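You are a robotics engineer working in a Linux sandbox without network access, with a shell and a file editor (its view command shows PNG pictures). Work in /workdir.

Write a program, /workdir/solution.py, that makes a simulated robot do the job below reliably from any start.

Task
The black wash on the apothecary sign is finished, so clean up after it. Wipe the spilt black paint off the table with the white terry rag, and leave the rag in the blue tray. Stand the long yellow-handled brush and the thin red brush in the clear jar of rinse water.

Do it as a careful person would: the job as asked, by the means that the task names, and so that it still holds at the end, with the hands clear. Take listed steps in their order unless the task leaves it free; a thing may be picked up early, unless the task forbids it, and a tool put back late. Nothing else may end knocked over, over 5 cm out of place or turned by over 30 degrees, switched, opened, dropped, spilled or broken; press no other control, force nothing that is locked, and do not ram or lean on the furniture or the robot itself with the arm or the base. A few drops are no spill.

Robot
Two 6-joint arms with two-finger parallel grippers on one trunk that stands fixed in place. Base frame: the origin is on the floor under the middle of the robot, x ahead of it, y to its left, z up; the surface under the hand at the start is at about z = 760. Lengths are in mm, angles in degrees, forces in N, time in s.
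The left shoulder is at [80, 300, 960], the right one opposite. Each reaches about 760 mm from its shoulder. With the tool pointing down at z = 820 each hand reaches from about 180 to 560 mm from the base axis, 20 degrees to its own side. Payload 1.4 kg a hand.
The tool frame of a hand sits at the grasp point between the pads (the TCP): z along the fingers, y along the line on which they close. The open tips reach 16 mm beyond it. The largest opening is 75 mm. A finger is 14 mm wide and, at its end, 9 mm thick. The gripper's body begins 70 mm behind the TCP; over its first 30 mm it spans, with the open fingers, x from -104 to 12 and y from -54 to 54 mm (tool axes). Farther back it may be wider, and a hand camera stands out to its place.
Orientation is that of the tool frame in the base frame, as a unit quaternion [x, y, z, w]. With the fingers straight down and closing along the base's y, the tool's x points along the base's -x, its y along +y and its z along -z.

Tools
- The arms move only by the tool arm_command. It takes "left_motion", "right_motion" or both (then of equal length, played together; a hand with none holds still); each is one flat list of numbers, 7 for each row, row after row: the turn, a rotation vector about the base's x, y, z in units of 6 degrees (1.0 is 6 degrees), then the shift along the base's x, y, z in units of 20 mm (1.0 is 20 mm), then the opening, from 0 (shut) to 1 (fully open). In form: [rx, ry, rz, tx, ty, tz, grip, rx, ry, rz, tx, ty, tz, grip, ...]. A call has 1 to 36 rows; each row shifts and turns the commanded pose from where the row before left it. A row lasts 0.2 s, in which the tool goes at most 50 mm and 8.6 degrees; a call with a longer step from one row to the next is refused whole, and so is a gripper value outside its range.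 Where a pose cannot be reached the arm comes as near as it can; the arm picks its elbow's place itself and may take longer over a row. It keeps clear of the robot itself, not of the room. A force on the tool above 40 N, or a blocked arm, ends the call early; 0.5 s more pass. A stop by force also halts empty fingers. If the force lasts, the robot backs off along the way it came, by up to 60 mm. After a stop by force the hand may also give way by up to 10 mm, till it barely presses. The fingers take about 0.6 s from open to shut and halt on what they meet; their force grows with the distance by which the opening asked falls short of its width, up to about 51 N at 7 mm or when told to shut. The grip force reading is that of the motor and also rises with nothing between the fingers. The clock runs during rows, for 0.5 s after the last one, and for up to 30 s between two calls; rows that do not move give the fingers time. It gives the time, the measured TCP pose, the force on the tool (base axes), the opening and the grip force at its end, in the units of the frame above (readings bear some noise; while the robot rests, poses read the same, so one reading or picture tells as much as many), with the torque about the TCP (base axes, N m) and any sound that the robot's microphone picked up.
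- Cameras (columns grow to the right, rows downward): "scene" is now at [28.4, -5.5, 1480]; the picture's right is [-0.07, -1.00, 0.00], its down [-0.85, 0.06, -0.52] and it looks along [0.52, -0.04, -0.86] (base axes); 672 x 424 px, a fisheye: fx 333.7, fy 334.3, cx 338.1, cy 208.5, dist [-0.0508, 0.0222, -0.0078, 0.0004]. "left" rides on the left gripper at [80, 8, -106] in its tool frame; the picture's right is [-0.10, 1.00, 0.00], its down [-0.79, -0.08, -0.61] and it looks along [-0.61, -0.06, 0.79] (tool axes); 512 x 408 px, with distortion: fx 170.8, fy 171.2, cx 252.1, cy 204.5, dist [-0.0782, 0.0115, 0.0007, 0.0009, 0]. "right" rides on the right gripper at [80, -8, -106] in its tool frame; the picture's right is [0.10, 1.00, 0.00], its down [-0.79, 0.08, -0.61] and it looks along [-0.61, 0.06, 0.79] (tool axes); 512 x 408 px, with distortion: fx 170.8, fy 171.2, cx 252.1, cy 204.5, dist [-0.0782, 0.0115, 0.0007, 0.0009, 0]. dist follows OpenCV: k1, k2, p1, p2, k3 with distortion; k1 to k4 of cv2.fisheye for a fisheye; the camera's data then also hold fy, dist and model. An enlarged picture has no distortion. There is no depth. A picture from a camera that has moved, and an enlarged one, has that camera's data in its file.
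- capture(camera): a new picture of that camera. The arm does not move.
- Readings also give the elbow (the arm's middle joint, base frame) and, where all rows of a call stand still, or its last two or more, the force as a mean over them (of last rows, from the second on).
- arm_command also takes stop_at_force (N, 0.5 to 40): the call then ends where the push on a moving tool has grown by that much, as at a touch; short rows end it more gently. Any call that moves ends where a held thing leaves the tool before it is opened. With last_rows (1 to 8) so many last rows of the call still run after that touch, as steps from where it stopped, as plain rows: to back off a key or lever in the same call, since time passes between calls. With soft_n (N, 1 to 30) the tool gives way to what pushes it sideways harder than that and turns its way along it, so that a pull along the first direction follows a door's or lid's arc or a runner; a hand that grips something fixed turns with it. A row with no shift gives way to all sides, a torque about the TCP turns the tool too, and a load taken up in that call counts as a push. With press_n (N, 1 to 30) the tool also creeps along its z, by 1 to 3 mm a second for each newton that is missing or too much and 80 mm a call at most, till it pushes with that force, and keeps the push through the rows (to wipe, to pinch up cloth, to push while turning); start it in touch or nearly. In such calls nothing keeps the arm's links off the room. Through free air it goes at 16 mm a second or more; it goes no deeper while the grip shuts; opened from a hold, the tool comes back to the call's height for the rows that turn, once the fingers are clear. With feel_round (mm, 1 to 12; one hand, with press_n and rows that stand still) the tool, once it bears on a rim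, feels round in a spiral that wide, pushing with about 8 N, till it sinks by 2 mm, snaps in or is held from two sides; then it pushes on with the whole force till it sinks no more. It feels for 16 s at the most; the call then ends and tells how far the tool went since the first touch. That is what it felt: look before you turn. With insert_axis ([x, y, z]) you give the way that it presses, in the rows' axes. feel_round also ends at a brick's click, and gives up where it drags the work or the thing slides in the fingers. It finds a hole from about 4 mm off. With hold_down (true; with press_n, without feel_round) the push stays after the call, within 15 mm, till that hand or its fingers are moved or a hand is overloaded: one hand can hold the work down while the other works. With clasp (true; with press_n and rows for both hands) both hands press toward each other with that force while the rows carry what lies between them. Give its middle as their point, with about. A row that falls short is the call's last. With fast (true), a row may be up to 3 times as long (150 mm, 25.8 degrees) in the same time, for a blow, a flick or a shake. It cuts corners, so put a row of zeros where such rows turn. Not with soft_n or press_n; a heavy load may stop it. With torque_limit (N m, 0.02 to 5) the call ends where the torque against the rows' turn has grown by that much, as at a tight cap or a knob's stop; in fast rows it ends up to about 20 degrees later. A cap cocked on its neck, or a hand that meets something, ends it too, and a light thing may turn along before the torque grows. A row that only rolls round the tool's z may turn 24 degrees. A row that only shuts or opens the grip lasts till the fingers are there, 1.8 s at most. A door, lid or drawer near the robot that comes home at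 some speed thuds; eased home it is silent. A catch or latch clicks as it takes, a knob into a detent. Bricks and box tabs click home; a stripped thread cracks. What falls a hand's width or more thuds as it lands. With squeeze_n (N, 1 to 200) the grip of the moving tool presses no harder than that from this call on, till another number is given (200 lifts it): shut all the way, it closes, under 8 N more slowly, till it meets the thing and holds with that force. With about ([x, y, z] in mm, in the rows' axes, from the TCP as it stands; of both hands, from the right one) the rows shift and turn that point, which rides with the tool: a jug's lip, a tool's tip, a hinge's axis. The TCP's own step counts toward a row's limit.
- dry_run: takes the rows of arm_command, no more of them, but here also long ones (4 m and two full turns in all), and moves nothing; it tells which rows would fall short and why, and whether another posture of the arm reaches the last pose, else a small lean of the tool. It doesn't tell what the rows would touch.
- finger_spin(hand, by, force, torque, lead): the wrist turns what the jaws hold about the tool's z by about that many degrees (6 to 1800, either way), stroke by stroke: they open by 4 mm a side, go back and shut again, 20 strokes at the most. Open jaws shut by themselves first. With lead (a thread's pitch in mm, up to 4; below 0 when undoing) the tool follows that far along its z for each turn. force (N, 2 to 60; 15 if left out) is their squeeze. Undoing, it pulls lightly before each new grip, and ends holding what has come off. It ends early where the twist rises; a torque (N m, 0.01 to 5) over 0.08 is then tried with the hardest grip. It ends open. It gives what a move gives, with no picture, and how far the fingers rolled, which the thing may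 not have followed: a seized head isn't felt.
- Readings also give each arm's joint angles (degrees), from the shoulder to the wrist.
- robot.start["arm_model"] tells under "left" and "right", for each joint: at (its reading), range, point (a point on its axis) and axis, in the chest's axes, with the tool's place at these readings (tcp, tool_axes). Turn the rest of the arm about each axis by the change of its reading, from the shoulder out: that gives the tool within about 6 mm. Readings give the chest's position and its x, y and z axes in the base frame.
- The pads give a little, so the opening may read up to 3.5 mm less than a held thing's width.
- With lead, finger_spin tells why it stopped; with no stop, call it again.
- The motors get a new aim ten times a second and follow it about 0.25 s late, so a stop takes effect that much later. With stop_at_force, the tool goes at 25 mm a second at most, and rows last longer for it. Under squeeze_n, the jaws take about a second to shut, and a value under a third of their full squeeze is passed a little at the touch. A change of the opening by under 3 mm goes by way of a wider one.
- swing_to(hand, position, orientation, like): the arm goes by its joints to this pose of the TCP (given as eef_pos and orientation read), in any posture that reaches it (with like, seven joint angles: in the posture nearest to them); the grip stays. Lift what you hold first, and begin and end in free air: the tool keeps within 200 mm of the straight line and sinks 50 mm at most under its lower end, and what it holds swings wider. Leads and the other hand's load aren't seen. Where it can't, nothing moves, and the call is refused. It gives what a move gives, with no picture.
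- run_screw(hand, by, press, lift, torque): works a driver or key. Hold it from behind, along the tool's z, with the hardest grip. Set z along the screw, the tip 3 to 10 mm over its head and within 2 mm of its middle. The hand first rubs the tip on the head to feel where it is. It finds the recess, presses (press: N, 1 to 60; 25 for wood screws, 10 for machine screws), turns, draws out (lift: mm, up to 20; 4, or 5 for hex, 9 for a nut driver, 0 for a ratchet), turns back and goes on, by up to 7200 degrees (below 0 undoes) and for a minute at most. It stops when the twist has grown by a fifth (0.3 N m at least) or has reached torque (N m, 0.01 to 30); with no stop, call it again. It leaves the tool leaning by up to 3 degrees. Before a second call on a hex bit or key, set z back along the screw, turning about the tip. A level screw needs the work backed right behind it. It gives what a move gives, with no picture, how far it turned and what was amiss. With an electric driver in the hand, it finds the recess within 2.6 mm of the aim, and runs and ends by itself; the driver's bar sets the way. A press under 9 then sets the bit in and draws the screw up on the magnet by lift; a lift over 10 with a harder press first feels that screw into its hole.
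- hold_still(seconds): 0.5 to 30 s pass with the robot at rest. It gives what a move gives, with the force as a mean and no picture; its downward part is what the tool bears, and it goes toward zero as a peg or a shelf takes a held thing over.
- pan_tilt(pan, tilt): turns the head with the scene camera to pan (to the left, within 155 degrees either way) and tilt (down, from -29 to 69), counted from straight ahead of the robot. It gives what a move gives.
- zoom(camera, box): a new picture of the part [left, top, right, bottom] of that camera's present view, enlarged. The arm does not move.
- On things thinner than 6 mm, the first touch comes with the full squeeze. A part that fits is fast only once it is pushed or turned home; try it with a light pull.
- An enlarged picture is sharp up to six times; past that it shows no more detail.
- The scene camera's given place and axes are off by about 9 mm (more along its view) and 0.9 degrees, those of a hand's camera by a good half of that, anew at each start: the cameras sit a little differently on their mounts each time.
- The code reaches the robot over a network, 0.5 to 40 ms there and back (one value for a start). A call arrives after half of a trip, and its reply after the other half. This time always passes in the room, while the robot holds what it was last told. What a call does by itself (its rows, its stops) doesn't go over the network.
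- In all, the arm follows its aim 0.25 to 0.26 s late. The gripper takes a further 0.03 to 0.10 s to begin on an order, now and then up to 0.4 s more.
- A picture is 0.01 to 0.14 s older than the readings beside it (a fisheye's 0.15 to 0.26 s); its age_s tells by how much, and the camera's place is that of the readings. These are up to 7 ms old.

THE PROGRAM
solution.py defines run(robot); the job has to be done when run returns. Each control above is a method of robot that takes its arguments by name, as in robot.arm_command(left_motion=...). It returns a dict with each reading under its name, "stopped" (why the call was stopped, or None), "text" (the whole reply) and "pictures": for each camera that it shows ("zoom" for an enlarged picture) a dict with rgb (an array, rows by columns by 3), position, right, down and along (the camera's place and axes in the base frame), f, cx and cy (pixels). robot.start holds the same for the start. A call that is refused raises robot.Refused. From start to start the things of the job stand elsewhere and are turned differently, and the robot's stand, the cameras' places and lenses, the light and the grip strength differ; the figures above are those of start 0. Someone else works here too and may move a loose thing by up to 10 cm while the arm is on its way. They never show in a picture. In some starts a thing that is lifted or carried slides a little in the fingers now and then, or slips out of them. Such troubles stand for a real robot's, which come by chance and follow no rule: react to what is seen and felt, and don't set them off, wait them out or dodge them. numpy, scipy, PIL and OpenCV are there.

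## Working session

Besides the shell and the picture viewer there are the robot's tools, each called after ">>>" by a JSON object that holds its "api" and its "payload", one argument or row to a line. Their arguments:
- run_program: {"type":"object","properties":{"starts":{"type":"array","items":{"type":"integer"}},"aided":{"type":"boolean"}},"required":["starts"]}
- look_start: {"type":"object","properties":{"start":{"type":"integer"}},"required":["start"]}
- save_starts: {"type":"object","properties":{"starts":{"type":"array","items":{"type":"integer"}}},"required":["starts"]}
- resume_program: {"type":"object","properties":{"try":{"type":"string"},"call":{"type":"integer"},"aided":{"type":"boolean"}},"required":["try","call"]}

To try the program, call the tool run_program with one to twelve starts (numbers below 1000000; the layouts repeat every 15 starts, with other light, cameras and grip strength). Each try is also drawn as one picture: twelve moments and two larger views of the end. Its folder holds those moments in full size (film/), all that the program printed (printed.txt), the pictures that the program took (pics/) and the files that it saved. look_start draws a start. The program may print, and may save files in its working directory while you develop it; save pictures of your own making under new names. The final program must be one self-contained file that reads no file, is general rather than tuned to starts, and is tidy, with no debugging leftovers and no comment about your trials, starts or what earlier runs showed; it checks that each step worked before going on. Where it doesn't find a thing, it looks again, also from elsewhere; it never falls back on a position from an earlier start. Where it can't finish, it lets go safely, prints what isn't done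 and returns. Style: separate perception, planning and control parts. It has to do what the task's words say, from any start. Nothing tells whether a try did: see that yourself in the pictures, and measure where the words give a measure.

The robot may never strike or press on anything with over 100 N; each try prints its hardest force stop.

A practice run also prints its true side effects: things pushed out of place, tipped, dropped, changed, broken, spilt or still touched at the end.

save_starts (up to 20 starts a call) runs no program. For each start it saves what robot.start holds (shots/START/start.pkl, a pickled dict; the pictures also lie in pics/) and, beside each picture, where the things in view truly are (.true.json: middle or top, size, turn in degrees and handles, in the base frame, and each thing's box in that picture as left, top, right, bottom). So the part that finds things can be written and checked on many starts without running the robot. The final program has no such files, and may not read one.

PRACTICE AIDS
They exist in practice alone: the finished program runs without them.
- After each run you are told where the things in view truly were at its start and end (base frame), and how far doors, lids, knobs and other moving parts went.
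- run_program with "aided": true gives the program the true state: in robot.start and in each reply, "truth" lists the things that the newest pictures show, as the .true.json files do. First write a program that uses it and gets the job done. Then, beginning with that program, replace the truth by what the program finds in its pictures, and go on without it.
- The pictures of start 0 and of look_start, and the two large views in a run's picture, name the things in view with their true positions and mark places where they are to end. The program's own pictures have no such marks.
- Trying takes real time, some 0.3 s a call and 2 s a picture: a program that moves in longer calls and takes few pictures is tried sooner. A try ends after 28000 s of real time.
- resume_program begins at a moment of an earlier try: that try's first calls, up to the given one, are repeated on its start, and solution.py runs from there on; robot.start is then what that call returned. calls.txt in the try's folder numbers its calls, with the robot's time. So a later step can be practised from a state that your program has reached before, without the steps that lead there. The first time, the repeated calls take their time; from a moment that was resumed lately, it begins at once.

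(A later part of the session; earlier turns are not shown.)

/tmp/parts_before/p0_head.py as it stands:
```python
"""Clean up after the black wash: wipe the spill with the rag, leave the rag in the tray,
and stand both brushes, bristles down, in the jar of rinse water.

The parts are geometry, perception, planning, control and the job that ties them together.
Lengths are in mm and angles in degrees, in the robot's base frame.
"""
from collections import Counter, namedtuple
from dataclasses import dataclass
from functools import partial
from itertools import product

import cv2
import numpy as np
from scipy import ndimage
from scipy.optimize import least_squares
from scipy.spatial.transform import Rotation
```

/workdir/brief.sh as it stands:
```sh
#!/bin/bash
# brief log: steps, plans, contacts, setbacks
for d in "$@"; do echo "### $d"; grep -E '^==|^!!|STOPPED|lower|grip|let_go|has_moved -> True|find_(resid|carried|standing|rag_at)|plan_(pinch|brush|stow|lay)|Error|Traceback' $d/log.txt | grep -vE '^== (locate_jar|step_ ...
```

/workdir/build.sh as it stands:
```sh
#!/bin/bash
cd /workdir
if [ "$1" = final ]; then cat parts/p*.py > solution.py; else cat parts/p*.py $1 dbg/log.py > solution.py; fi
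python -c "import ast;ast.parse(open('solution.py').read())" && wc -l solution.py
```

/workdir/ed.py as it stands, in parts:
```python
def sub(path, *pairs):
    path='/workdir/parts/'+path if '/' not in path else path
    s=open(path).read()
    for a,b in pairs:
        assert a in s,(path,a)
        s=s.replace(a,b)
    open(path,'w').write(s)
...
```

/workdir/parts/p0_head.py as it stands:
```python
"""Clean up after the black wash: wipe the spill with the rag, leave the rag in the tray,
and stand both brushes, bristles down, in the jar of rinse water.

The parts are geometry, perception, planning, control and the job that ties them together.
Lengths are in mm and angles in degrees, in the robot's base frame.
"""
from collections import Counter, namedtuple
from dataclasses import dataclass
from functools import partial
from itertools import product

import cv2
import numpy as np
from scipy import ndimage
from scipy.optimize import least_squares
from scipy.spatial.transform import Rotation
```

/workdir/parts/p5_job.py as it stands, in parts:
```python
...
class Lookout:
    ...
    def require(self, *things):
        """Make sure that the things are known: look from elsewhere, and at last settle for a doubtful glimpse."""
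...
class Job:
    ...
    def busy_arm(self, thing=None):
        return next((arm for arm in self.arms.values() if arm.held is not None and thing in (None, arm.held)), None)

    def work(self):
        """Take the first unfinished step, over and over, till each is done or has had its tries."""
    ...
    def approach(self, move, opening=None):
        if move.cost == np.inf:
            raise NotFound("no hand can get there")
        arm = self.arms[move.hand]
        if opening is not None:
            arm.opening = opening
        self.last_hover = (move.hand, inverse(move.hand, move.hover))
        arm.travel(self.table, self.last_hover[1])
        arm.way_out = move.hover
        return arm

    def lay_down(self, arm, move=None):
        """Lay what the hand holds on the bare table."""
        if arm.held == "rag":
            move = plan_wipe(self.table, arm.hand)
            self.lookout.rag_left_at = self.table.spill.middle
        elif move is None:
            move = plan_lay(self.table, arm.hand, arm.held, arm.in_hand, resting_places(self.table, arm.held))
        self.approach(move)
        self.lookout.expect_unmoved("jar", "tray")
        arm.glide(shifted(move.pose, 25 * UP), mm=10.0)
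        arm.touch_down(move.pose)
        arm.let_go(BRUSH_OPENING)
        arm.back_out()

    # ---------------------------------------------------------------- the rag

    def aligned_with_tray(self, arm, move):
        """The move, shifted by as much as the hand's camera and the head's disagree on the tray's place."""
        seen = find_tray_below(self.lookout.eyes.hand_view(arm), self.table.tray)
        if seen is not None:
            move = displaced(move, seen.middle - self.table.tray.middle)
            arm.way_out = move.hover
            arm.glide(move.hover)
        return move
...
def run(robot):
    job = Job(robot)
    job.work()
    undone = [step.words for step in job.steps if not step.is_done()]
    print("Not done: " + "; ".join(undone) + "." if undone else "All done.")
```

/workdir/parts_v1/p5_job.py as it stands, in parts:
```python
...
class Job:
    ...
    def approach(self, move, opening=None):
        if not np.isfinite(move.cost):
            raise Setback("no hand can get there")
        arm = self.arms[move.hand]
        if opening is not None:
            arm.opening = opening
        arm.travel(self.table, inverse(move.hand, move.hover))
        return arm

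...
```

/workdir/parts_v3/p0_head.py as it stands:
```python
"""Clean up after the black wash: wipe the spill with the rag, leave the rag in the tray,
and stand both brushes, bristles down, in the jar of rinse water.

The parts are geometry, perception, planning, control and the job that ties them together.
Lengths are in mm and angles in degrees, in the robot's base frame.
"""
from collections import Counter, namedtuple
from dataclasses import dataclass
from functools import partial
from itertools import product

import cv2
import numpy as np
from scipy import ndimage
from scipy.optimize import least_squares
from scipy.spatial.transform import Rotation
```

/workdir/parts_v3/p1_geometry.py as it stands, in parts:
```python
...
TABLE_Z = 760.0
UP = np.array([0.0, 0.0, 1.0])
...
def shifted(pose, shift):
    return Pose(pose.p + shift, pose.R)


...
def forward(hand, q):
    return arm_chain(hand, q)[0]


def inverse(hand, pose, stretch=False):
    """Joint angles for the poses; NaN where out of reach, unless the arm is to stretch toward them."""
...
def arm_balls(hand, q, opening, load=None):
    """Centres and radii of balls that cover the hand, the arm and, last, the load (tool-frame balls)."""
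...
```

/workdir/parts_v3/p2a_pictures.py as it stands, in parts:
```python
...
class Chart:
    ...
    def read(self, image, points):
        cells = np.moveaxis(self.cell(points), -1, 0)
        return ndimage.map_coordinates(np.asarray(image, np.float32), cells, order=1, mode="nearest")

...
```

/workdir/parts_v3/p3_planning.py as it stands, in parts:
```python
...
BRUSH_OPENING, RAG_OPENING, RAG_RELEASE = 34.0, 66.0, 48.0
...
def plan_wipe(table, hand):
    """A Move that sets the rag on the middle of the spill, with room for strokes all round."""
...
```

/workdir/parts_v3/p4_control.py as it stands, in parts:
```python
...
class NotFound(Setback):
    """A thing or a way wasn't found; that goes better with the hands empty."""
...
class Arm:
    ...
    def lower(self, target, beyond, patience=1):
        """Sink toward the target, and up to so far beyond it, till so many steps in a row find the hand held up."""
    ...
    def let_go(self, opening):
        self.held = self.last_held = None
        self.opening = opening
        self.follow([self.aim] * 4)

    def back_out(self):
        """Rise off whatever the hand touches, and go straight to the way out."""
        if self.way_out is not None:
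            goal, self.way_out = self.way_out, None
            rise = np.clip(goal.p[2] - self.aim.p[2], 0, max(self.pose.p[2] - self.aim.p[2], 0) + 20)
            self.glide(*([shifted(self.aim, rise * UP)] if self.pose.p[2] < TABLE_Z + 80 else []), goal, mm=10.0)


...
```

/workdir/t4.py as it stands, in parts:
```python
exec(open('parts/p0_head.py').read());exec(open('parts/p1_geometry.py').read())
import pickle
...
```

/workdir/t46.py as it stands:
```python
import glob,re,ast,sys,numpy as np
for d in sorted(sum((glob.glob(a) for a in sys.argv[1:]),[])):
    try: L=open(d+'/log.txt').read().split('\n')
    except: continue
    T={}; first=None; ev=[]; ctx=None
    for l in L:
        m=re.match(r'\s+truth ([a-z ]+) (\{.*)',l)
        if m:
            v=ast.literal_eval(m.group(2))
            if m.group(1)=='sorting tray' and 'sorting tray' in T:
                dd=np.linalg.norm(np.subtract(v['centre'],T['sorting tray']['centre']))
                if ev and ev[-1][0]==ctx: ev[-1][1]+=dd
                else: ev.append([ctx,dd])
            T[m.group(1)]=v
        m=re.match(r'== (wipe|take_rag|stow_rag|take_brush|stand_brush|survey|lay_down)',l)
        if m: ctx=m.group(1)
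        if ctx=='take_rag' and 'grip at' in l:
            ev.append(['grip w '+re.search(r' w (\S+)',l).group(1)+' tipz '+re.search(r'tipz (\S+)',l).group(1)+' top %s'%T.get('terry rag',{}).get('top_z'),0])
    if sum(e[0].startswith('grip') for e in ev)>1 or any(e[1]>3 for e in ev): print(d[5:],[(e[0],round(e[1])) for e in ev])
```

>>> {"api": "run_program", "payload": {
  "starts": [15,16,24,26,33,42,36,22],
  "aided": true
}}

```text
start 15: the program ran to its end; ended at 137 s after 85 calls; force stops 0; side effects: none; picture: runs/022_start15/film.png
truly, at the start (base frame, mm): terry rag middle [607.0, 130.0, 769.0]; sorting tray top [278.0, -61.0, 762.0], turned -169.0 degrees; flat paint brush middle [538.0, -296.0, 767.0], turned 63.0 degrees; water jar middle [353.0, -240.0, 825.0], turned -42.0 degrees; detail brush middle [387.0, 251.0, 763.0], turned -78.0 degrees; tube cap middle [577.0, -325.0, 784.0], turned 92.0 degrees; pearl grey paint tube middle [660.0, -323.0, 773.0], turned 92.0 degrees; tube cap middle [498.0, 442.0, 784.0], turned 93.0 degrees; lamp black paint tube middle [581.0, 446.0, 773.0], turned 93.0 degrees; tube cap middle [503.0, 545.0, 784.0], turned 87.0 degrees; apothecary sign middle [686.0, -111.0, 766.0], turned -90.0 degrees; felt sheet middle [711.0, -117.0, 761.0]; antique gold paint tube middle [586.0, 540.0, 773.0], turned 87.0 degrees; dragonfly middle [800.0, -301.0, 762.0], turned -89.0 degrees; tube cap middle [493.0, 613.0, 784.0], turned 92.0 degrees; sorting tray middle [278.0, -61.0, 772.0], turned -166.0 degrees
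truly, at the end (base frame, mm): terry rag middle [290.0, -87.0, 783.0]; sorting tray top [278.0, -61.0, 762.0], turned -169.0 degrees; flat paint brush middle [538.0, -296.0, 767.0], turned 63.0 degrees; water jar middle [353.0, -240.0, 825.0], turned -42.0 degrees; detail brush middle [387.0, 251.0, 763.0], turned -78.0 degrees; tube cap middle [493.0, 613.0, 784.0], turned 92.0 degrees; tube cap middle [503.0, 545.0, 784.0], turned 87.0 degrees; tube cap middle [498.0, 700.0, 784.0], turned 90.0 degrees; tube cap middle [498.0, 442.0, 784.0], turned 93.0 degrees
All done.
clock 136.2 calls 85

start 16: the program ran to its end; ended at 170 s after 118 calls; force stops 0; side effects: none; picture: runs/022_start16/film.png
truly, at the start (base frame, mm): terry rag middle [657.0, 130.0, 769.0]; sorting tray top [346.0, -37.0, 762.0], turned 100.0 degrees; flat paint brush middle [588.0, -296.0, 767.0], turned 63.0 degrees; water jar middle [436.0, -308.0, 825.0], turned -92.0 degrees; detail brush middle [362.0, 163.0, 763.0], turned 148.0 degrees; tube cap middle [548.0, 442.0, 784.0], turned 93.0 degrees; lamp black paint tube middle [631.0, 446.0, 773.0], turned 93.0 degrees; sorting tray middle [346.0, -37.0, 772.0], turned 103.0 degrees; tube cap middle [553.0, 545.0, 784.0], turned 87.0 degrees; tube cap middle [627.0, -325.0, 784.0], turned 92.0 degrees; antique gold paint tube middle [636.0, 540.0, 773.0], turned 87.0 degrees; tube cap middle [543.0, 613.0, 784.0], turned 92.0 degrees; copper paint tube middle [626.0, 617.0, 773.0], turned 92.0 degrees; pearl grey paint tube middle [710.0, -323.0, 773.0], turned 92.0 degrees; paint palette middle [793.0, 162.0, 766.0], turned -90.0 degrees; tube cap middle [548.0, 700.0, 784.0], turned 90.0 degrees
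truly, at the end (base frame, mm): terry rag middle [342.0, -33.0, 782.0]; sorting tray top [346.0, -37.0, 762.0], turned 100.0 degrees; flat paint brush middle [588.0, -296.0, 767.0], turned 63.0 degrees; water jar middle [436.0, -308.0, 825.0], turned -92.0 degrees; detail brush middle [362.0, 163.0, 763.0], turned 148.0 degrees
All done.
clock 169.4 calls 118

start 24: the program ran to its end; ended at 136 s after 88 calls; force stops 0; side effects: none; picture: runs/022_start24/film.png
truly, at the start (base frame, mm): terry rag middle [607.0, 130.0, 769.0]; sorting tray top [266.0, -242.0, 762.0], turned 92.0 degrees; flat paint brush middle [538.0, -296.0, 767.0], turned 63.0 degrees; water jar middle [430.0, -210.0, 825.0], turned -90.0 degrees; detail brush middle [291.0, 155.0, 763.0], turned 151.0 degrees; sorting tray middle [266.0, -242.0, 772.0], turned 95.0 degrees; tube cap middle [498.0, 442.0, 784.0], turned 93.0 degrees; lamp black paint tube middle [581.0, 446.0, 773.0], turned 93.0 degrees; tube cap middle [503.0, 545.0, 784.0], turned 87.0 degrees; tube cap middle [577.0, -325.0, 784.0], turned 92.0 degrees; antique gold paint tube middle [586.0, 540.0, 773.0], turned 87.0 degrees; tube cap middle [493.0, 613.0, 784.0], turned 92.0 degrees; pearl grey paint tube middle [660.0, -323.0, 773.0], turned 92.0 degrees; copper paint tube middle [576.0, 617.0, 773.0], turned 92.0 degrees; paint palette middle [743.0, 162.0, 766.0], turned -90.0 degrees; felt scrap middle [790.0, 287.0, 772.0]
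truly, at the end (base frame, mm): terry rag middle [280.0, -221.0, 780.0]; sorting tray top [266.0, -242.0, 762.0], turned 92.0 degrees; flat paint brush middle [538.0, -296.0, 767.0], turned 63.0 degrees; water jar middle [430.0, -210.0, 825.0], turned -90.0 degrees; detail brush middle [291.0, 155.0, 763.0], turned 151.0 degrees; tube cap middle [493.0, 613.0, 784.0], turned 92.0 degrees; sorting tray middle [266.0, -242.0, 772.0], turned 95.0 degrees
All done.
clock 135.5 calls 88

start 26: the program ran to its end; ended at 187 s after 119 calls; force stops 0; side effects: none; picture: runs/022_start26/film.png
truly, at the start (base frame, mm): terry rag middle [657.0, 130.0, 769.0]; sorting tray top [332.0, -135.0, 762.0], turned 85.0 degrees; flat paint brush middle [588.0, -296.0, 767.0], turned 63.0 degrees; water jar middle [480.0, -210.0, 825.0], turned -90.0 degrees; detail brush middle [464.0, 224.0, 763.0], turned -97.0 degrees; sorting tray middle [332.0, -135.0, 772.0], turned 88.0 degrees; tube cap middle [627.0, -325.0, 784.0], turned 92.0 degrees; lamp black paint tube middle [631.0, 446.0, 773.0], turned 93.0 degrees; tube cap middle [553.0, 545.0, 784.0], turned 87.0 degrees; pearl grey paint tube middle [710.0, -323.0, 773.0], turned 92.0 degrees; antique gold paint tube middle [636.0, 540.0, 773.0], turned 87.0 degrees; tube cap middle [543.0, 613.0, 784.0], turned 92.0 degrees; apothecary sign middle [736.0, -111.0, 766.0], turned -90.0 degrees; copper paint tube middle [626.0, 617.0, 773.0], turned 92.0 degrees; felt sheet middle [761.0, -117.0, 761.0]; paint palette middle [793.0, 162.0, 766.0], turned -90.0 degrees
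truly, at the end (base frame, mm): terry rag middle [344.0, -127.0, 780.0]; sorting tray top [332.0, -135.0, 762.0], turned 85.0 degrees; flat paint brush middle [588.0, -296.0, 767.0], turned 63.0 degrees; water jar middle [480.0, -210.0, 825.0], turned -90.0 degrees; detail brush middle [464.0, 224.0, 763.0], turned -97.0 degrees
All done.
clock 186.6 calls 119

start 33: the program ran to its end; ended at 169 s after 118 calls; force stops 0; side effects: none; picture: runs/022_start33/film.png
truly, at the start (base frame, mm): terry rag middle [408.0, 521.0, 769.0]; sorting tray top [330.0, 125.0, 762.0], turned 122.0 degrees; flat paint brush middle [661.0, 171.0, 767.0], turned 108.0 degrees; water jar middle [559.0, 41.0, 825.0], turned -38.0 degrees; detail brush middle [238.0, 433.0, 763.0], turned -126.0 degrees; sorting tray middle [330.0, 125.0, 772.0], turned 125.0 degrees; apothecary sign middle [634.0, 407.0, 766.0], turned -45.0 degrees; felt sheet middle [656.0, 420.0, 761.0]; tube cap middle [708.0, 178.0, 784.0], turned 137.0 degrees; paint palette middle [481.0, 640.0, 766.0], turned -45.0 degrees; pearl grey paint tube middle [766.0, 238.0, 773.0], turned 137.0 degrees; lattice medallion middle [654.0, 649.0, 762.0], turned -45.0 degrees
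truly, at the end (base frame, mm): terry rag middle [303.0, 126.0, 783.0]; sorting tray top [330.0, 125.0, 762.0], turned 122.0 degrees; flat paint brush middle [661.0, 171.0, 767.0], turned 108.0 degrees; water jar middle [559.0, 41.0, 825.0], turned -38.0 degrees; detail brush middle [238.0, 433.0, 763.0], turned -126.0 degrees; tube cap middle [41.0, 741.0, 784.0], turned 132.0 degrees; lamp black paint tube middle [166.0, 726.0, 773.0], turned 138.0 degrees; tube cap middle [-14.0, 782.0, 784.0], turned 137.0 degrees; copper paint tube middle [42.0, 843.0, 773.0], turned 137.0 degrees; tube cap middle [-72.0, 847.0, 784.0], turned 135.0 degrees; olive green paint tube middle [-14.0, 906.0, 773.0], turned 135.0 degrees; felt scrap middle [427.0, 761.0, 772.0]; paint palette middle [481.0, 640.0, 766.0], turned -45.0 degrees
All done.
clock 168.6 calls 118

start 42: the program ran to its end; ended at 186 s after 126 calls; force stops 0; side effects: none; picture: runs/022_start42/film.png
truly, at the start (base frame, mm): terry rag middle [657.0, 80.0, 769.0]; sorting tray top [340.0, -160.0, 762.0], turned -93.0 degrees; flat paint brush middle [588.0, -346.0, 767.0], turned 63.0 degrees; water jar middle [480.0, -260.0, 825.0], turned -90.0 degrees; detail brush middle [470.0, 277.0, 763.0], turned 17.0 degrees; sorting tray middle [340.0, -160.0, 772.0], turned -90.0 degrees; tube cap middle [627.0, -375.0, 784.0], turned 92.0 degrees; lamp black paint tube middle [631.0, 396.0, 773.0], turned 93.0 degrees; tube cap middle [553.0, 495.0, 784.0], turned 87.0 degrees; antique gold paint tube middle [636.0, 490.0, 773.0], turned 87.0 degrees; tube cap middle [543.0, 563.0, 784.0], turned 92.0 degrees; pearl grey paint tube middle [710.0, -373.0, 773.0], turned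 92.0 degrees; copper paint tube middle [626.0, 567.0, 773.0], turned 92.0 degrees; apothecary sign middle [736.0, -161.0, 766.0], turned -90.0 degrees; tube cap middle [548.0, 650.0, 784.0], turned 90.0 degrees; felt sheet middle [761.0, -167.0, 761.0]
truly, at the end (base frame, mm): terry rag middle [322.0, -149.0, 779.0]; sorting tray top [337.0, -155.0, 762.0], turned -94.0 degrees; flat paint brush middle [588.0, -346.0, 767.0], turned 63.0 degrees; water jar middle [480.0, -260.0, 825.0], turned -90.0 degrees; detail brush middle [470.0, 277.0, 763.0], turned 17.0 degrees
Looking again: the tray has moved
All done.
clock 185.2 calls 126

start 36: the program ran to its end; ended at 183 s after 124 calls; force stops 0; side effects: none; picture: runs/022_start36/film.png
truly, at the start (base frame, mm): terry rag middle [607.0, 130.0, 769.0]; sorting tray top [250.0, -188.0, 762.0], turned -94.0 degrees; flat paint brush middle [538.0, -296.0, 767.0], turned 63.0 degrees; water jar middle [430.0, -210.0, 825.0], turned -90.0 degrees; detail brush middle [303.0, 241.0, 763.0], turned 50.0 degrees; sorting tray middle [250.0, -188.0, 772.0], turned -91.0 degrees; tube cap middle [498.0, 442.0, 784.0], turned 93.0 degrees; lamp black paint tube middle [581.0, 446.0, 773.0], turned 93.0 degrees; tube cap middle [503.0, 545.0, 784.0], turned 87.0 degrees; tube cap middle [577.0, -325.0, 784.0], turned 92.0 degrees; antique gold paint tube middle [586.0, 540.0, 773.0], turned 87.0 degrees; tube cap middle [493.0, 613.0, 784.0], turned 92.0 degrees; pearl grey paint tube middle [660.0, -323.0, 773.0], turned 92.0 degrees; copper paint tube middle [576.0, 617.0, 773.0], turned 92.0 degrees; paint palette middle [743.0, 162.0, 766.0], turned -90.0 degrees; felt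 scrap middle [790.0, 287.0, 772.0]
truly, at the end (base frame, mm): terry rag middle [250.0, -147.0, 776.0]; sorting tray top [250.0, -188.0, 762.0], turned -94.0 degrees; flat paint brush middle [538.0, -296.0, 767.0], turned 63.0 degrees; water jar middle [430.0, -210.0, 825.0], turned -90.0 degrees; detail brush middle [303.0, 241.0, 763.0], turned 50.0 degrees; tube cap middle [493.0, 613.0, 784.0], turned 92.0 degrees; tube cap middle [503.0, 545.0, 784.0], turned 87.0 degrees
Looking again: there is no clear way for the left arm
All done.
clock 182.6 calls 124

start 22: the program ran to its end; ended at 300 s after 371 calls; force stops 0; side effects: rag is still touched; picture: runs/022_start22/film.png
truly, at the start (base frame, mm): terry rag middle [657.0, 80.0, 769.0]; sorting tray top [326.0, -97.0, 762.0], turned 176.0 degrees; flat paint brush middle [588.0, -346.0, 767.0], turned 63.0 degrees; water jar middle [371.0, -266.0, 825.0], turned 7.0 degrees; detail brush middle [495.0, 200.0, 763.0], turned 98.0 degrees; tube cap middle [627.0, -375.0, 784.0], turned 92.0 degrees; pearl grey paint tube middle [710.0, -373.0, 773.0], turned 92.0 degrees; lamp black paint tube middle [631.0, 396.0, 773.0], turned 93.0 degrees; tube cap middle [553.0, 495.0, 784.0], turned 87.0 degrees; sorting tray middle [326.0, -97.0, 772.0], turned 179.0 degrees; apothecary sign middle [736.0, -161.0, 766.0], turned -90.0 degrees; felt sheet middle [761.0, -167.0, 761.0]; antique gold paint tube middle [636.0, 490.0, 773.0], turned 87.0 degrees; tube cap middle [543.0, 563.0, 784.0], turned 92.0 degrees; copper paint tube middle [626.0, 567.0, 773.0], turned 92.0 degrees; dragonfly middle [850.0, -351.0, 762.0], turned -89.0 degrees
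truly, at the end (base frame, mm): terry rag middle [550.0, 102.0, 897.0]; sorting tray top [326.0, -97.0, 762.0], turned 176.0 degrees; flat paint brush middle [588.0, -346.0, 767.0], turned 63.0 degrees; water jar middle [371.0, -266.0, 825.0], turned 7.0 degrees; detail brush middle [495.0, 200.0, 763.0], turned 98.0 degrees; paint palette middle [793.0, 112.0, 766.0], turned -90.0 degrees; tube cap middle [548.0, 392.0, 784.0], turned 93.0 degrees; lamp black paint tube middle [631.0, 396.0, 773.0], turned 93.0 degrees; sorting tray middle [326.0, -97.0, 772.0], turned 179.0 degrees; apothecary sign middle [736.0, -161.0, 766.0], turned -90.0 degrees; felt scrap middle [840.0, 237.0, 772.0]; felt sheet middle [761.0, -167.0, 761.0]; tube cap middle [553.0, 495.0, 784.0], turned 87.0 degrees; antique gold paint tube middle [636.0, 490.0, 773.0], turned 87.0 degrees; long full garland middle [947.0, 109.0, 762.0], turned -90.0 degrees
Looking again: there is no clear way for the left arm
Looking again: there is no clear way for the left arm
Looking again: there is no clear way for the left arm
Looking again: there is no clear way for the left arm
Looking again: there is no clear way for the left arm
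Looking again: there is no clear way for the left arm
Looking again: there is no clear way for the left arm
Looking again: there is no clear way for the left arm
Looking again: there is no clear way for the left arm
Looking again: there is no clear way for the left arm
Looking again: there is no clear way for the left arm
Looking again: there is no clear way for the left arm
Looking again: there is no clear way for the left arm
Looking again: there is no clear way for the left arm
Looking again: there is no clear way for the left arm
Looking again: there is no clear way for the left arm
Looking again: there is no clear way for the left arm
Looking again: there is no clear way for the left arm
Looking again: there is no clear way for the left arm
Looking again: there is no clear way for the left arm
Looking again: there is no clear way for the left arm
Looking again: there is no clear way for the left arm
Looking again: there is no clear way for the left arm
Looking again: there is no clear way for the left arm
Looking again: there is no clear way for the left arm
Looking again: there is no clear way for the left arm
Looking again: there is no clear way for the left arm
Looking again: there is no clear way for the left arm
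Looking again: there is no clear way for the left arm
Looking again: there is no clear way for the left arm
Looking again: there is no clear way for the left arm
Looking again: there is no clear way for the left arm
Looking again: there is no clear way for the left arm
Looking again: there is no clear way for the left arm
Looking again: there is no clear way for the left arm
Not done: leave the rag in the tray.
clock 299.9 calls 371
```

```bash
cd /workdir && python t46.py 'runs/022*'; grep -n -m1 "no clear way" runs/022_start22/log.txt; awk 'NR>=125 && NR<=215' runs/022_start22/log.txt | grep -v "truth terry" | cut -c1-200; echo ======; grep -B14 -m1 "no clear way" runs/022_start36/log.txt | cut -c1-200
```

```text
022_start16 [('grip w 8.4 tipz 771.6 top 790.0', 0), ('grip w 9.8 tipz 769.0 top 835.0', 0)]
022_start26 [('grip w 8.4 tipz 768.8 top 799.0', 0), ('grip w 6.6 tipz 768.9 top 819.0', 0)]
022_start33 [('grip w 6.6 tipz 763.8 top 796.0', 0), ('grip w 7.7 tipz 773.6 top 823.0', 0)]
022_start42 [('grip w 6.8 tipz 778.0 top 794.0', 0), ('take_rag', 4), ('grip w 8.9 tipz 772.6 top 837.0', 0), ('take_rag', 3)]
143:!! setback in stow_rag there is no clear way for the left arm
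  #61 t=102 left glide at [ 493.3 -113.6  791.2] tipz 778.3 lag [29.2 -4.9 26.6] [-3.  -5.6  1.2] w 7.5 F [7.4, -3.1, 2.9]
  #62 t=103 left glide at [511.3 -85.2 790.3] tipz 777.5 lag [  9.5 -25.8  25.7] [-5.5 -3.5 -1.1] w 7.6 F [6.6, -9.2, 1.5]
  #63 t=106 left glide at [475.5 -26.7 875.9] tipz 862.3 lag [ 0.9  0.3 -5.5] [0.1 0.6 0.3] w 7.5 F [4.5, -4.3, -1.2]
== look_at_spill left
== step_aside left [[507.3 -65.9 760. ]] 55
    plan_wait -> [-21.   33.8  74.   33.4  -7.   10.8]
    plan_route -> array(2, 6)
  #64 t=108 left travel at [555.6  98.4 938.7] tipz 926.2 lag [ 0.3  1.4 -8.8] [ 0.4  0.9 -0.2] w 7.5 F [5.0, -2.0, -0.7]
  #65 zoom {'camera': 'scene', 'box': [317, 153, 410, 246]}
    find_residue -> None
== stow_rag
    plan_stow -> Move(left cost 1.64 p [ 372.7 -153.5  814.8] q [-54.3  63.6  45.3  51.9 -10.8  28.1])
    plan_route -> None
  #65 t=108 left travel at [555.6  98.4 938.7] tipz 926.2 lag [ 0.3  1.4 -8.8] [ 0.4  0.9 -0.2] w 7.5 F None
!! setback in stow_rag there is no clear way for the left arm
== recover
  #66 capture {'camera': 'scene'}
  #67 zoom {'camera': 'scene', 'box': [102, 92, 366, 356]}
  #68 zoom {'camera': 'scene', 'box': [309, 92, 573, 356]}
== locate_jar [., .]
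    jar_guesses -> [[ 378. -279.  760.], [ 714. -279.  760.]]
  #69 zoom {'camera': 'scene', 'box': [404, 177, 511, 283]}
    fit_jar -> [ 375. -280.  760.]
== look_into_jar . [yellow brush, red brush]
== survey
== step_aside left [[ 375. -280.  760.], [ 334.9 -112.4  760. ]] 80
    plan_wait -> [-21.   34.8  73.9  33.5  -7.2  11.2]
    plan_route -> array(2, 6)
  #70 t=112 left travel at [555.4  98.5 938.2] tipz 925.7 lag [ 0.4  1.6 -0.5] [ 0.  -0.   0.1] w 7.5 F [0.7, -1.0, 0.3]
  #71 capture {'camera': 'scene'}
  #72 zoom {'camera': 'scene', 'box': [102, 92, 366, 356]}
  #73 zoom {'camera': 'scene', 'box': [309, 92, 573, 356]}
== locate_jar [., .]
    jar_guesses -> [[ 378. -282.  760.], [ 714. -279.  760.]]
  #74 zoom {'camera': 'scene', 'box': [405, 177, 512, 283]}
    fit_jar -> [ 375. -280.  760.]
== look_into_jar . [yellow brush, red brush]
    find_tray -> [[ 335.5 -112.3  760. ], [ 1. -0.  0.]]
    find_lying_brush yellow brush -> Stick(tip [ 673.4 -217.6  767. ] dir [48.4 87.5  0. ] az 61 scale 1.0 match 1.00)
    find_lying_brush red brush -> Stick(tip [488.7 273.1 763. ] dir [-13.6  99.1   0. ] az 98 scale 1.0 match 0.99)
== stow_rag
    plan_stow -> NO_MOVE
    plan_route -> None
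  #74 t=112 left travel at [555.4  98.5 938.2] tipz 925.7 lag [ 0.4  1.6 -0.5] [ 0.  -0.   0.1] w 7.5 F None
!! setback in stow_rag there is no clear way for the left arm
== recover
  #75 capture {'camera': 'scene'}
  #76 zoom {'camera': 'scene', 'box': [102, 92, 366, 356]}
  #77 zoom {'camera': 'scene', 'box': [309, 92, 573, 356]}
== locate_jar [., .]
    jar_guesses -> [[ 378. -279.  760.], [ 711. -279.  760.]]
  #78 zoom {'camera': 'scene', 'box': [404, 177, 511, 283]}
    fit_jar -> [ 375. -280.  760.]
== look_into_jar . [yellow brush, red brush]
== survey
== step_aside left [[ 375. -280.  760.], [ 335.5 -112.3  760. ]] 80
    plan_wait -> [-21.   34.8  74.1  33.4  -7.2  11.3]
    plan_route -> array(2, 6)
  #79 t=118 left travel at [555.2  98.6 938.3] tipz 925.7 lag [0.4 1.7 0.1] [0.  0.1 0.2] w 7.5 F [-0.7, -1.2, -0.1]
  #80 capture {'camera': 'scene'}
  #81 zoom {'camera': 'scene', 'box': [102, 92, 366, 356]}
  #82 zoom {'camera': 'scene', 'box': [309, 92, 573, 356]}
== locate_jar [., .]
    jar_guesses -> [[ 378. -282.  760.], [ 711. -279.  760.]]
  #83 zoom {'camera': 'scene', 'box': [405, 177, 512, 283]}
    fit_jar -> [ 375. -280.  760.]
== look_into_jar . [yellow brush, red brush]
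    find_tray -> [[ 335.5 -112.2  760. ], [ 1. -0.  0.]]
    find_lying_brush yellow brush -> Stick(tip [ 673.9 -216.8  767. ] dir [48.4 87.5  0. ] az 61 scale 1.0 match 1.00)
    find_lying_brush red brush -> Stick(tip [488.7 273.2 763. ] dir [-13.7  99.1   0. ] az 98 scale 1.0 match 0.99)
== stow_rag
    plan_stow -> NO_MOVE
    plan_route -> None
  #83 t=118 left travel at [555.2  98.6 938.3] tipz 925.7 lag [0.4 1.7 0.1] [0.  0.1 0.2] w 7.5 F None
!! setback in stow_rag there is no clear way for the left arm
== recover
  #84 capture {'camera': 'scene'}
  #85 zoom {'camera': 'scene', 'box': [102, 92, 366, 356]}
  #86 zoom {'camera': 'scene', 'box': [309, 92, 573, 356]}
== locate_jar [., .]
======
     truth terry rag {'centre': [418.0, 53.0, 846.0], 'corners': [[456.0, 26.0, 875.0], [405.0, 102.0, 861.0], [370.0, 66.0, 814.0], [445.0, 25.0, 843.0]], 'top_z': 899.0}
  #97 t=150 left glide at [440.4  34.  883.3] tipz 867.8 lag [-9.9  2.9 -9. ] [0.4 1.3 0.3] w 6.4 F [5.0, -2.6, -2.8]
== look_at_spill left
== step_aside left [[473.2  17.9 760. ]] 55
    plan_wait -> [-14.   33.6  69.1  54.7   1.   -5.1]
    plan_route -> array(2, 6)
     truth terry rag {'centre': [484.0, 188.0, 901.0], 'corners': [[526.0, 181.0, 935.0], [513.0, 205.0, 910.0], [451.0, 233.0, 911.0], [443.0, 159.0, 879.0]], 'top_z': 951.0}
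  #98 t=152 left travel at [507.9 186.2 940.9] tipz 926.1 lag [-8.5  0.8 -5. ] [ 0.4  0.7 -0.8] w 6.4 F [3.5, -1.0, 0.8]
  #99 zoom {'camera': 'scene', 'box': [283, 162, 379, 258]}
    find_residue -> None
== stow_rag
    plan_stow -> Move(left cost 2.39 p [ 312.7 -176.5  815.1] q [-62.4  62.   47.9  51.8   5.  -14.7])
    plan_route -> None
  #99 t=152 left travel at [507.9 186.2 940.9] tipz 926.1 lag [-8.5  0.8 -5. ] [ 0.4  0.7 -0.8] w 6.4 F None
!! setback in stow_rag there is no clear way for the left arm
```

View /workdir/runs/022_start22/film.png

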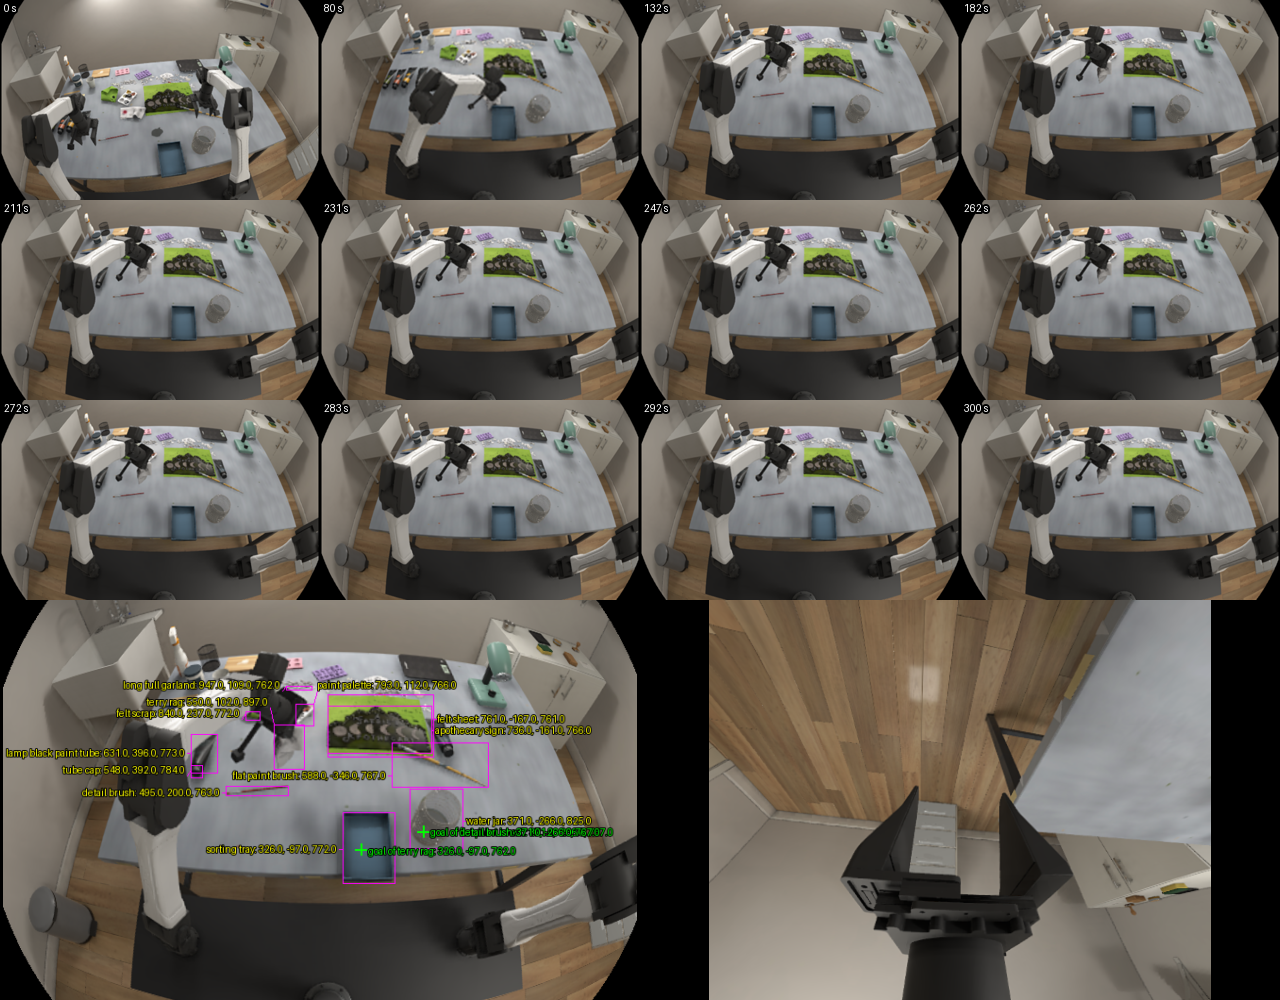

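```bash
cd /workdir && grep -A32 -m1 "no clear way" runs/022_start36/log.txt | grep -v "truth terry" | cut -c1-180; cat > t48.py <<'EOF'
from dev import *
for q in ([-54.3,63.6,45.3,51.9,-10.8,28.1],[-62.4,62.,47.9,51.8,5.,-14.7]):
    P=forward('left',q); print(P.p, inverse('left',shifted(P,92*UP)))
EOF
python t48.py; ./brief.sh runs/022_start36 | grep -E "resid|wipe"; ./brief.sh runs/022_start42 | grep -E "resid|wipe|moved|stow"
```

```text
!! setback in stow_rag there is no clear way for the left arm
== recover
  #100 capture {'camera': 'scene'}
  #101 zoom {'camera': 'scene', 'box': [102, 91, 366, 355]}
  #102 zoom {'camera': 'scene', 'box': [309, 91, 573, 355]}
== locate_jar [., .]
    jar_guesses -> [[ 447. -201.  760.], [690.   6. 760.]]
  #103 zoom {'camera': 'scene', 'box': [368, 150, 477, 259]}
    fit_jar -> [ 451. -206.  760.]
== look_into_jar . [yellow brush, red brush]
== survey
== step_aside left [[ 451. -206.  760.], [ 263.7 -179.3  760. ]] 80
    plan_wait -> [-14.   32.3  72.2  53.6   1.   -4.4]
    plan_route -> array(2, 6)
  #104 t=156 left travel at [499.6 188.4 935.6] tipz 920.7 lag [-8.7  0.6 -5.3] [ 0.3  1.  -0.9] w 6.4 F [4.2, -1.6, 0.1]
  #105 capture {'camera': 'scene'}
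  #106 zoom {'camera': 'scene', 'box': [102, 91, 366, 355]}
  #107 zoom {'camera': 'scene', 'box': [309, 91, 573, 355]}
== locate_jar [., .]
    jar_guesses -> [[ 447. -201.  760.], [690.   6. 760.]]
  #108 zoom {'camera': 'scene', 'box': [368, 150, 477, 259]}
    fit_jar -> [ 451. -206.  760.]
== look_into_jar . [yellow brush, red brush]
    find_tray -> [[ 263.7 -179.4  760. ], [0. 1. 0.]]
    find_lying_brush yellow brush -> Stick(tip [ 646.8 -140.9  767. ] dir [49.7 86.8  0. ] az 60 scale 1.04 match 0.97)
[ 372.4 -153.3  814.2] [-54.3   nan   nan   nan -10.8  28.1]
[ 312.7 -176.1  815.1] [-62.4   nan   nan   nan   5.  -14.7]
== wipe
 find_residue -> Patch([471. -9.4 760. ] az -32 n 158)
== wipe
 find_residue -> None
== wipe
 find_residue -> None
== stow_rag
 plan_stow -> Move(left cost 1.77 p [ 321.7 -166.4 814.1] q [-64.2 58. 56.6 49.2 23.1 -53.4])
== stow_rag
 plan_stow -> Move(right cost 1.64 p [ 375. -137.8 808. ] q [27.5 35.9 97.5 45.6 0. -2.5])
 has_moved -> True
!! setback in stow_rag the tray has moved
== stow_rag
 plan_stow -> Move(right cost 1.67 p [ 367.4 -137.8 807.6] q [ 27.7 25.1 114.5 27.5 -1.2 5.1])
```

```bash
cd /workdir && python - <<'EOF'
exec(open('ed.py').read())
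sub('p0_head.py',('from dataclasses import','from contextlib import suppress\nfrom dataclasses import'))
sub('p5_job.py',
('''        if move.cost == np.inf:
            raise NotFound("no hand''','''        if not np.isfinite(move.cost):
            raise NotFound("no hand'''),
('''        if arm.held == "rag":
            move = plan_wipe(self.table, arm.hand)
''','''        if arm.held == "rag":
            self.lookout.require("spill")
            move = plan_wipe(self.table, arm.hand)
'''),
('''    # ---------------------------------------------------------------- the rag
''','''    def empty_hands(self):
        """Whatever couldn't be laid down anywhere else is set down right below the hand."""
        while (arm := self.busy_arm()) is not None:
            centres, radii = arm_balls(arm.hand, arm.joints, arm.width, arm.load)
            arm.way_out = arm.aim
            with suppress(Setback, self.robot.Refused):
                arm.lower(shifted(arm.pose, np.max(TABLE_Z + radii - centres[:, 2]) * UP), 0)
            with suppress(Setback, self.robot.Refused):
                arm.let_go(RAG_RELEASE)
                arm.back_out()

    # ---------------------------------------------------------------- the rag
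'''),
('''    job.work()
''','''    job.work()
    job.empty_hands()
'''))
EOF
cat > dbg/stuck.py <<'EOF'

# practice: no route once something is held, to try the last resort
_pr = plan_route
def plan_route(table, hand, start, goal, opening, load):
    return None if load is not None else _pr(table, hand, start, goal, opening, load)
MOST_ROUNDS = 7
EOF
./build.sh dbg/stuck.py
```

```text
1832 solution.py
```

>>> {"api": "run_program", "payload": {
  "starts": [22],
  "aided": true
}}

```text
start 22: the program ran to its end; ended at 54 s after 51 calls; force stops 0; side effects: rag was laid on the spill, not wiped over it; picture: runs/023_start22/film.png
truly, at the start (base frame, mm): terry rag middle [657.0, 80.0, 769.0]; sorting tray top [326.0, -97.0, 762.0], turned 176.0 degrees; flat paint brush middle [588.0, -346.0, 767.0], turned 63.0 degrees; water jar middle [371.0, -266.0, 825.0], turned 7.0 degrees; detail brush middle [495.0, 200.0, 763.0], turned 98.0 degrees; tube cap middle [627.0, -375.0, 784.0], turned 92.0 degrees; pearl grey paint tube middle [710.0, -373.0, 773.0], turned 92.0 degrees; lamp black paint tube middle [631.0, 396.0, 773.0], turned 93.0 degrees; tube cap middle [553.0, 495.0, 784.0], turned 87.0 degrees; sorting tray middle [326.0, -97.0, 772.0], turned 179.0 degrees; apothecary sign middle [736.0, -161.0, 766.0], turned -90.0 degrees; felt sheet middle [761.0, -167.0, 761.0]; antique gold paint tube middle [636.0, 490.0, 773.0], turned 87.0 degrees; tube cap middle [543.0, 563.0, 784.0], turned 92.0 degrees; copper paint tube middle [626.0, 567.0, 773.0], turned 92.0 degrees; dragonfly middle [850.0, -351.0, 762.0], turned -89.0 degrees
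truly, at the end (base frame, mm): terry rag middle [595.0, 56.0, 774.0]; sorting tray top [326.0, -97.0, 762.0], turned 176.0 degrees; flat paint brush middle [588.0, -346.0, 767.0], turned 63.0 degrees; water jar middle [371.0, -266.0, 825.0], turned 7.0 degrees; detail brush middle [495.0, 200.0, 763.0], turned 98.0 degrees; paint palette middle [793.0, 112.0, 766.0], turned -90.0 degrees; apothecary sign middle [736.0, -161.0, 766.0], turned -90.0 degrees; felt scrap middle [840.0, 237.0, 772.0]; felt sheet middle [761.0, -167.0, 761.0]; sorting tray middle [326.0, -97.0, 772.0], turned 179.0 degrees; corner ornament middle [940.0, 210.0, 762.0], turned -90.0 degrees; antique gold paint tube middle [636.0, 490.0, 773.0], turned 87.0 degrees; tube cap middle [553.0, 495.0, 784.0], turned 87.0 degrees
Looking again: there is no clear way for the left arm
Looking again: there is no clear way for the left arm
Looking again: there is no clear way for the left arm
Looking again: there is no clear way for the left arm
Looking again: there is no clear way for the left arm
Looking again: there is no clear way for the left arm
Looking again: there is no clear way for the left arm
Not done: wipe the spilt paint off the table; leave the rag in the tray; stand the yellow brush in the jar; stand the red brush in the jar.
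clock 54.0 calls 51
```

```bash
cd /workdir && ./build.sh
```

```text
1826 solution.py
```

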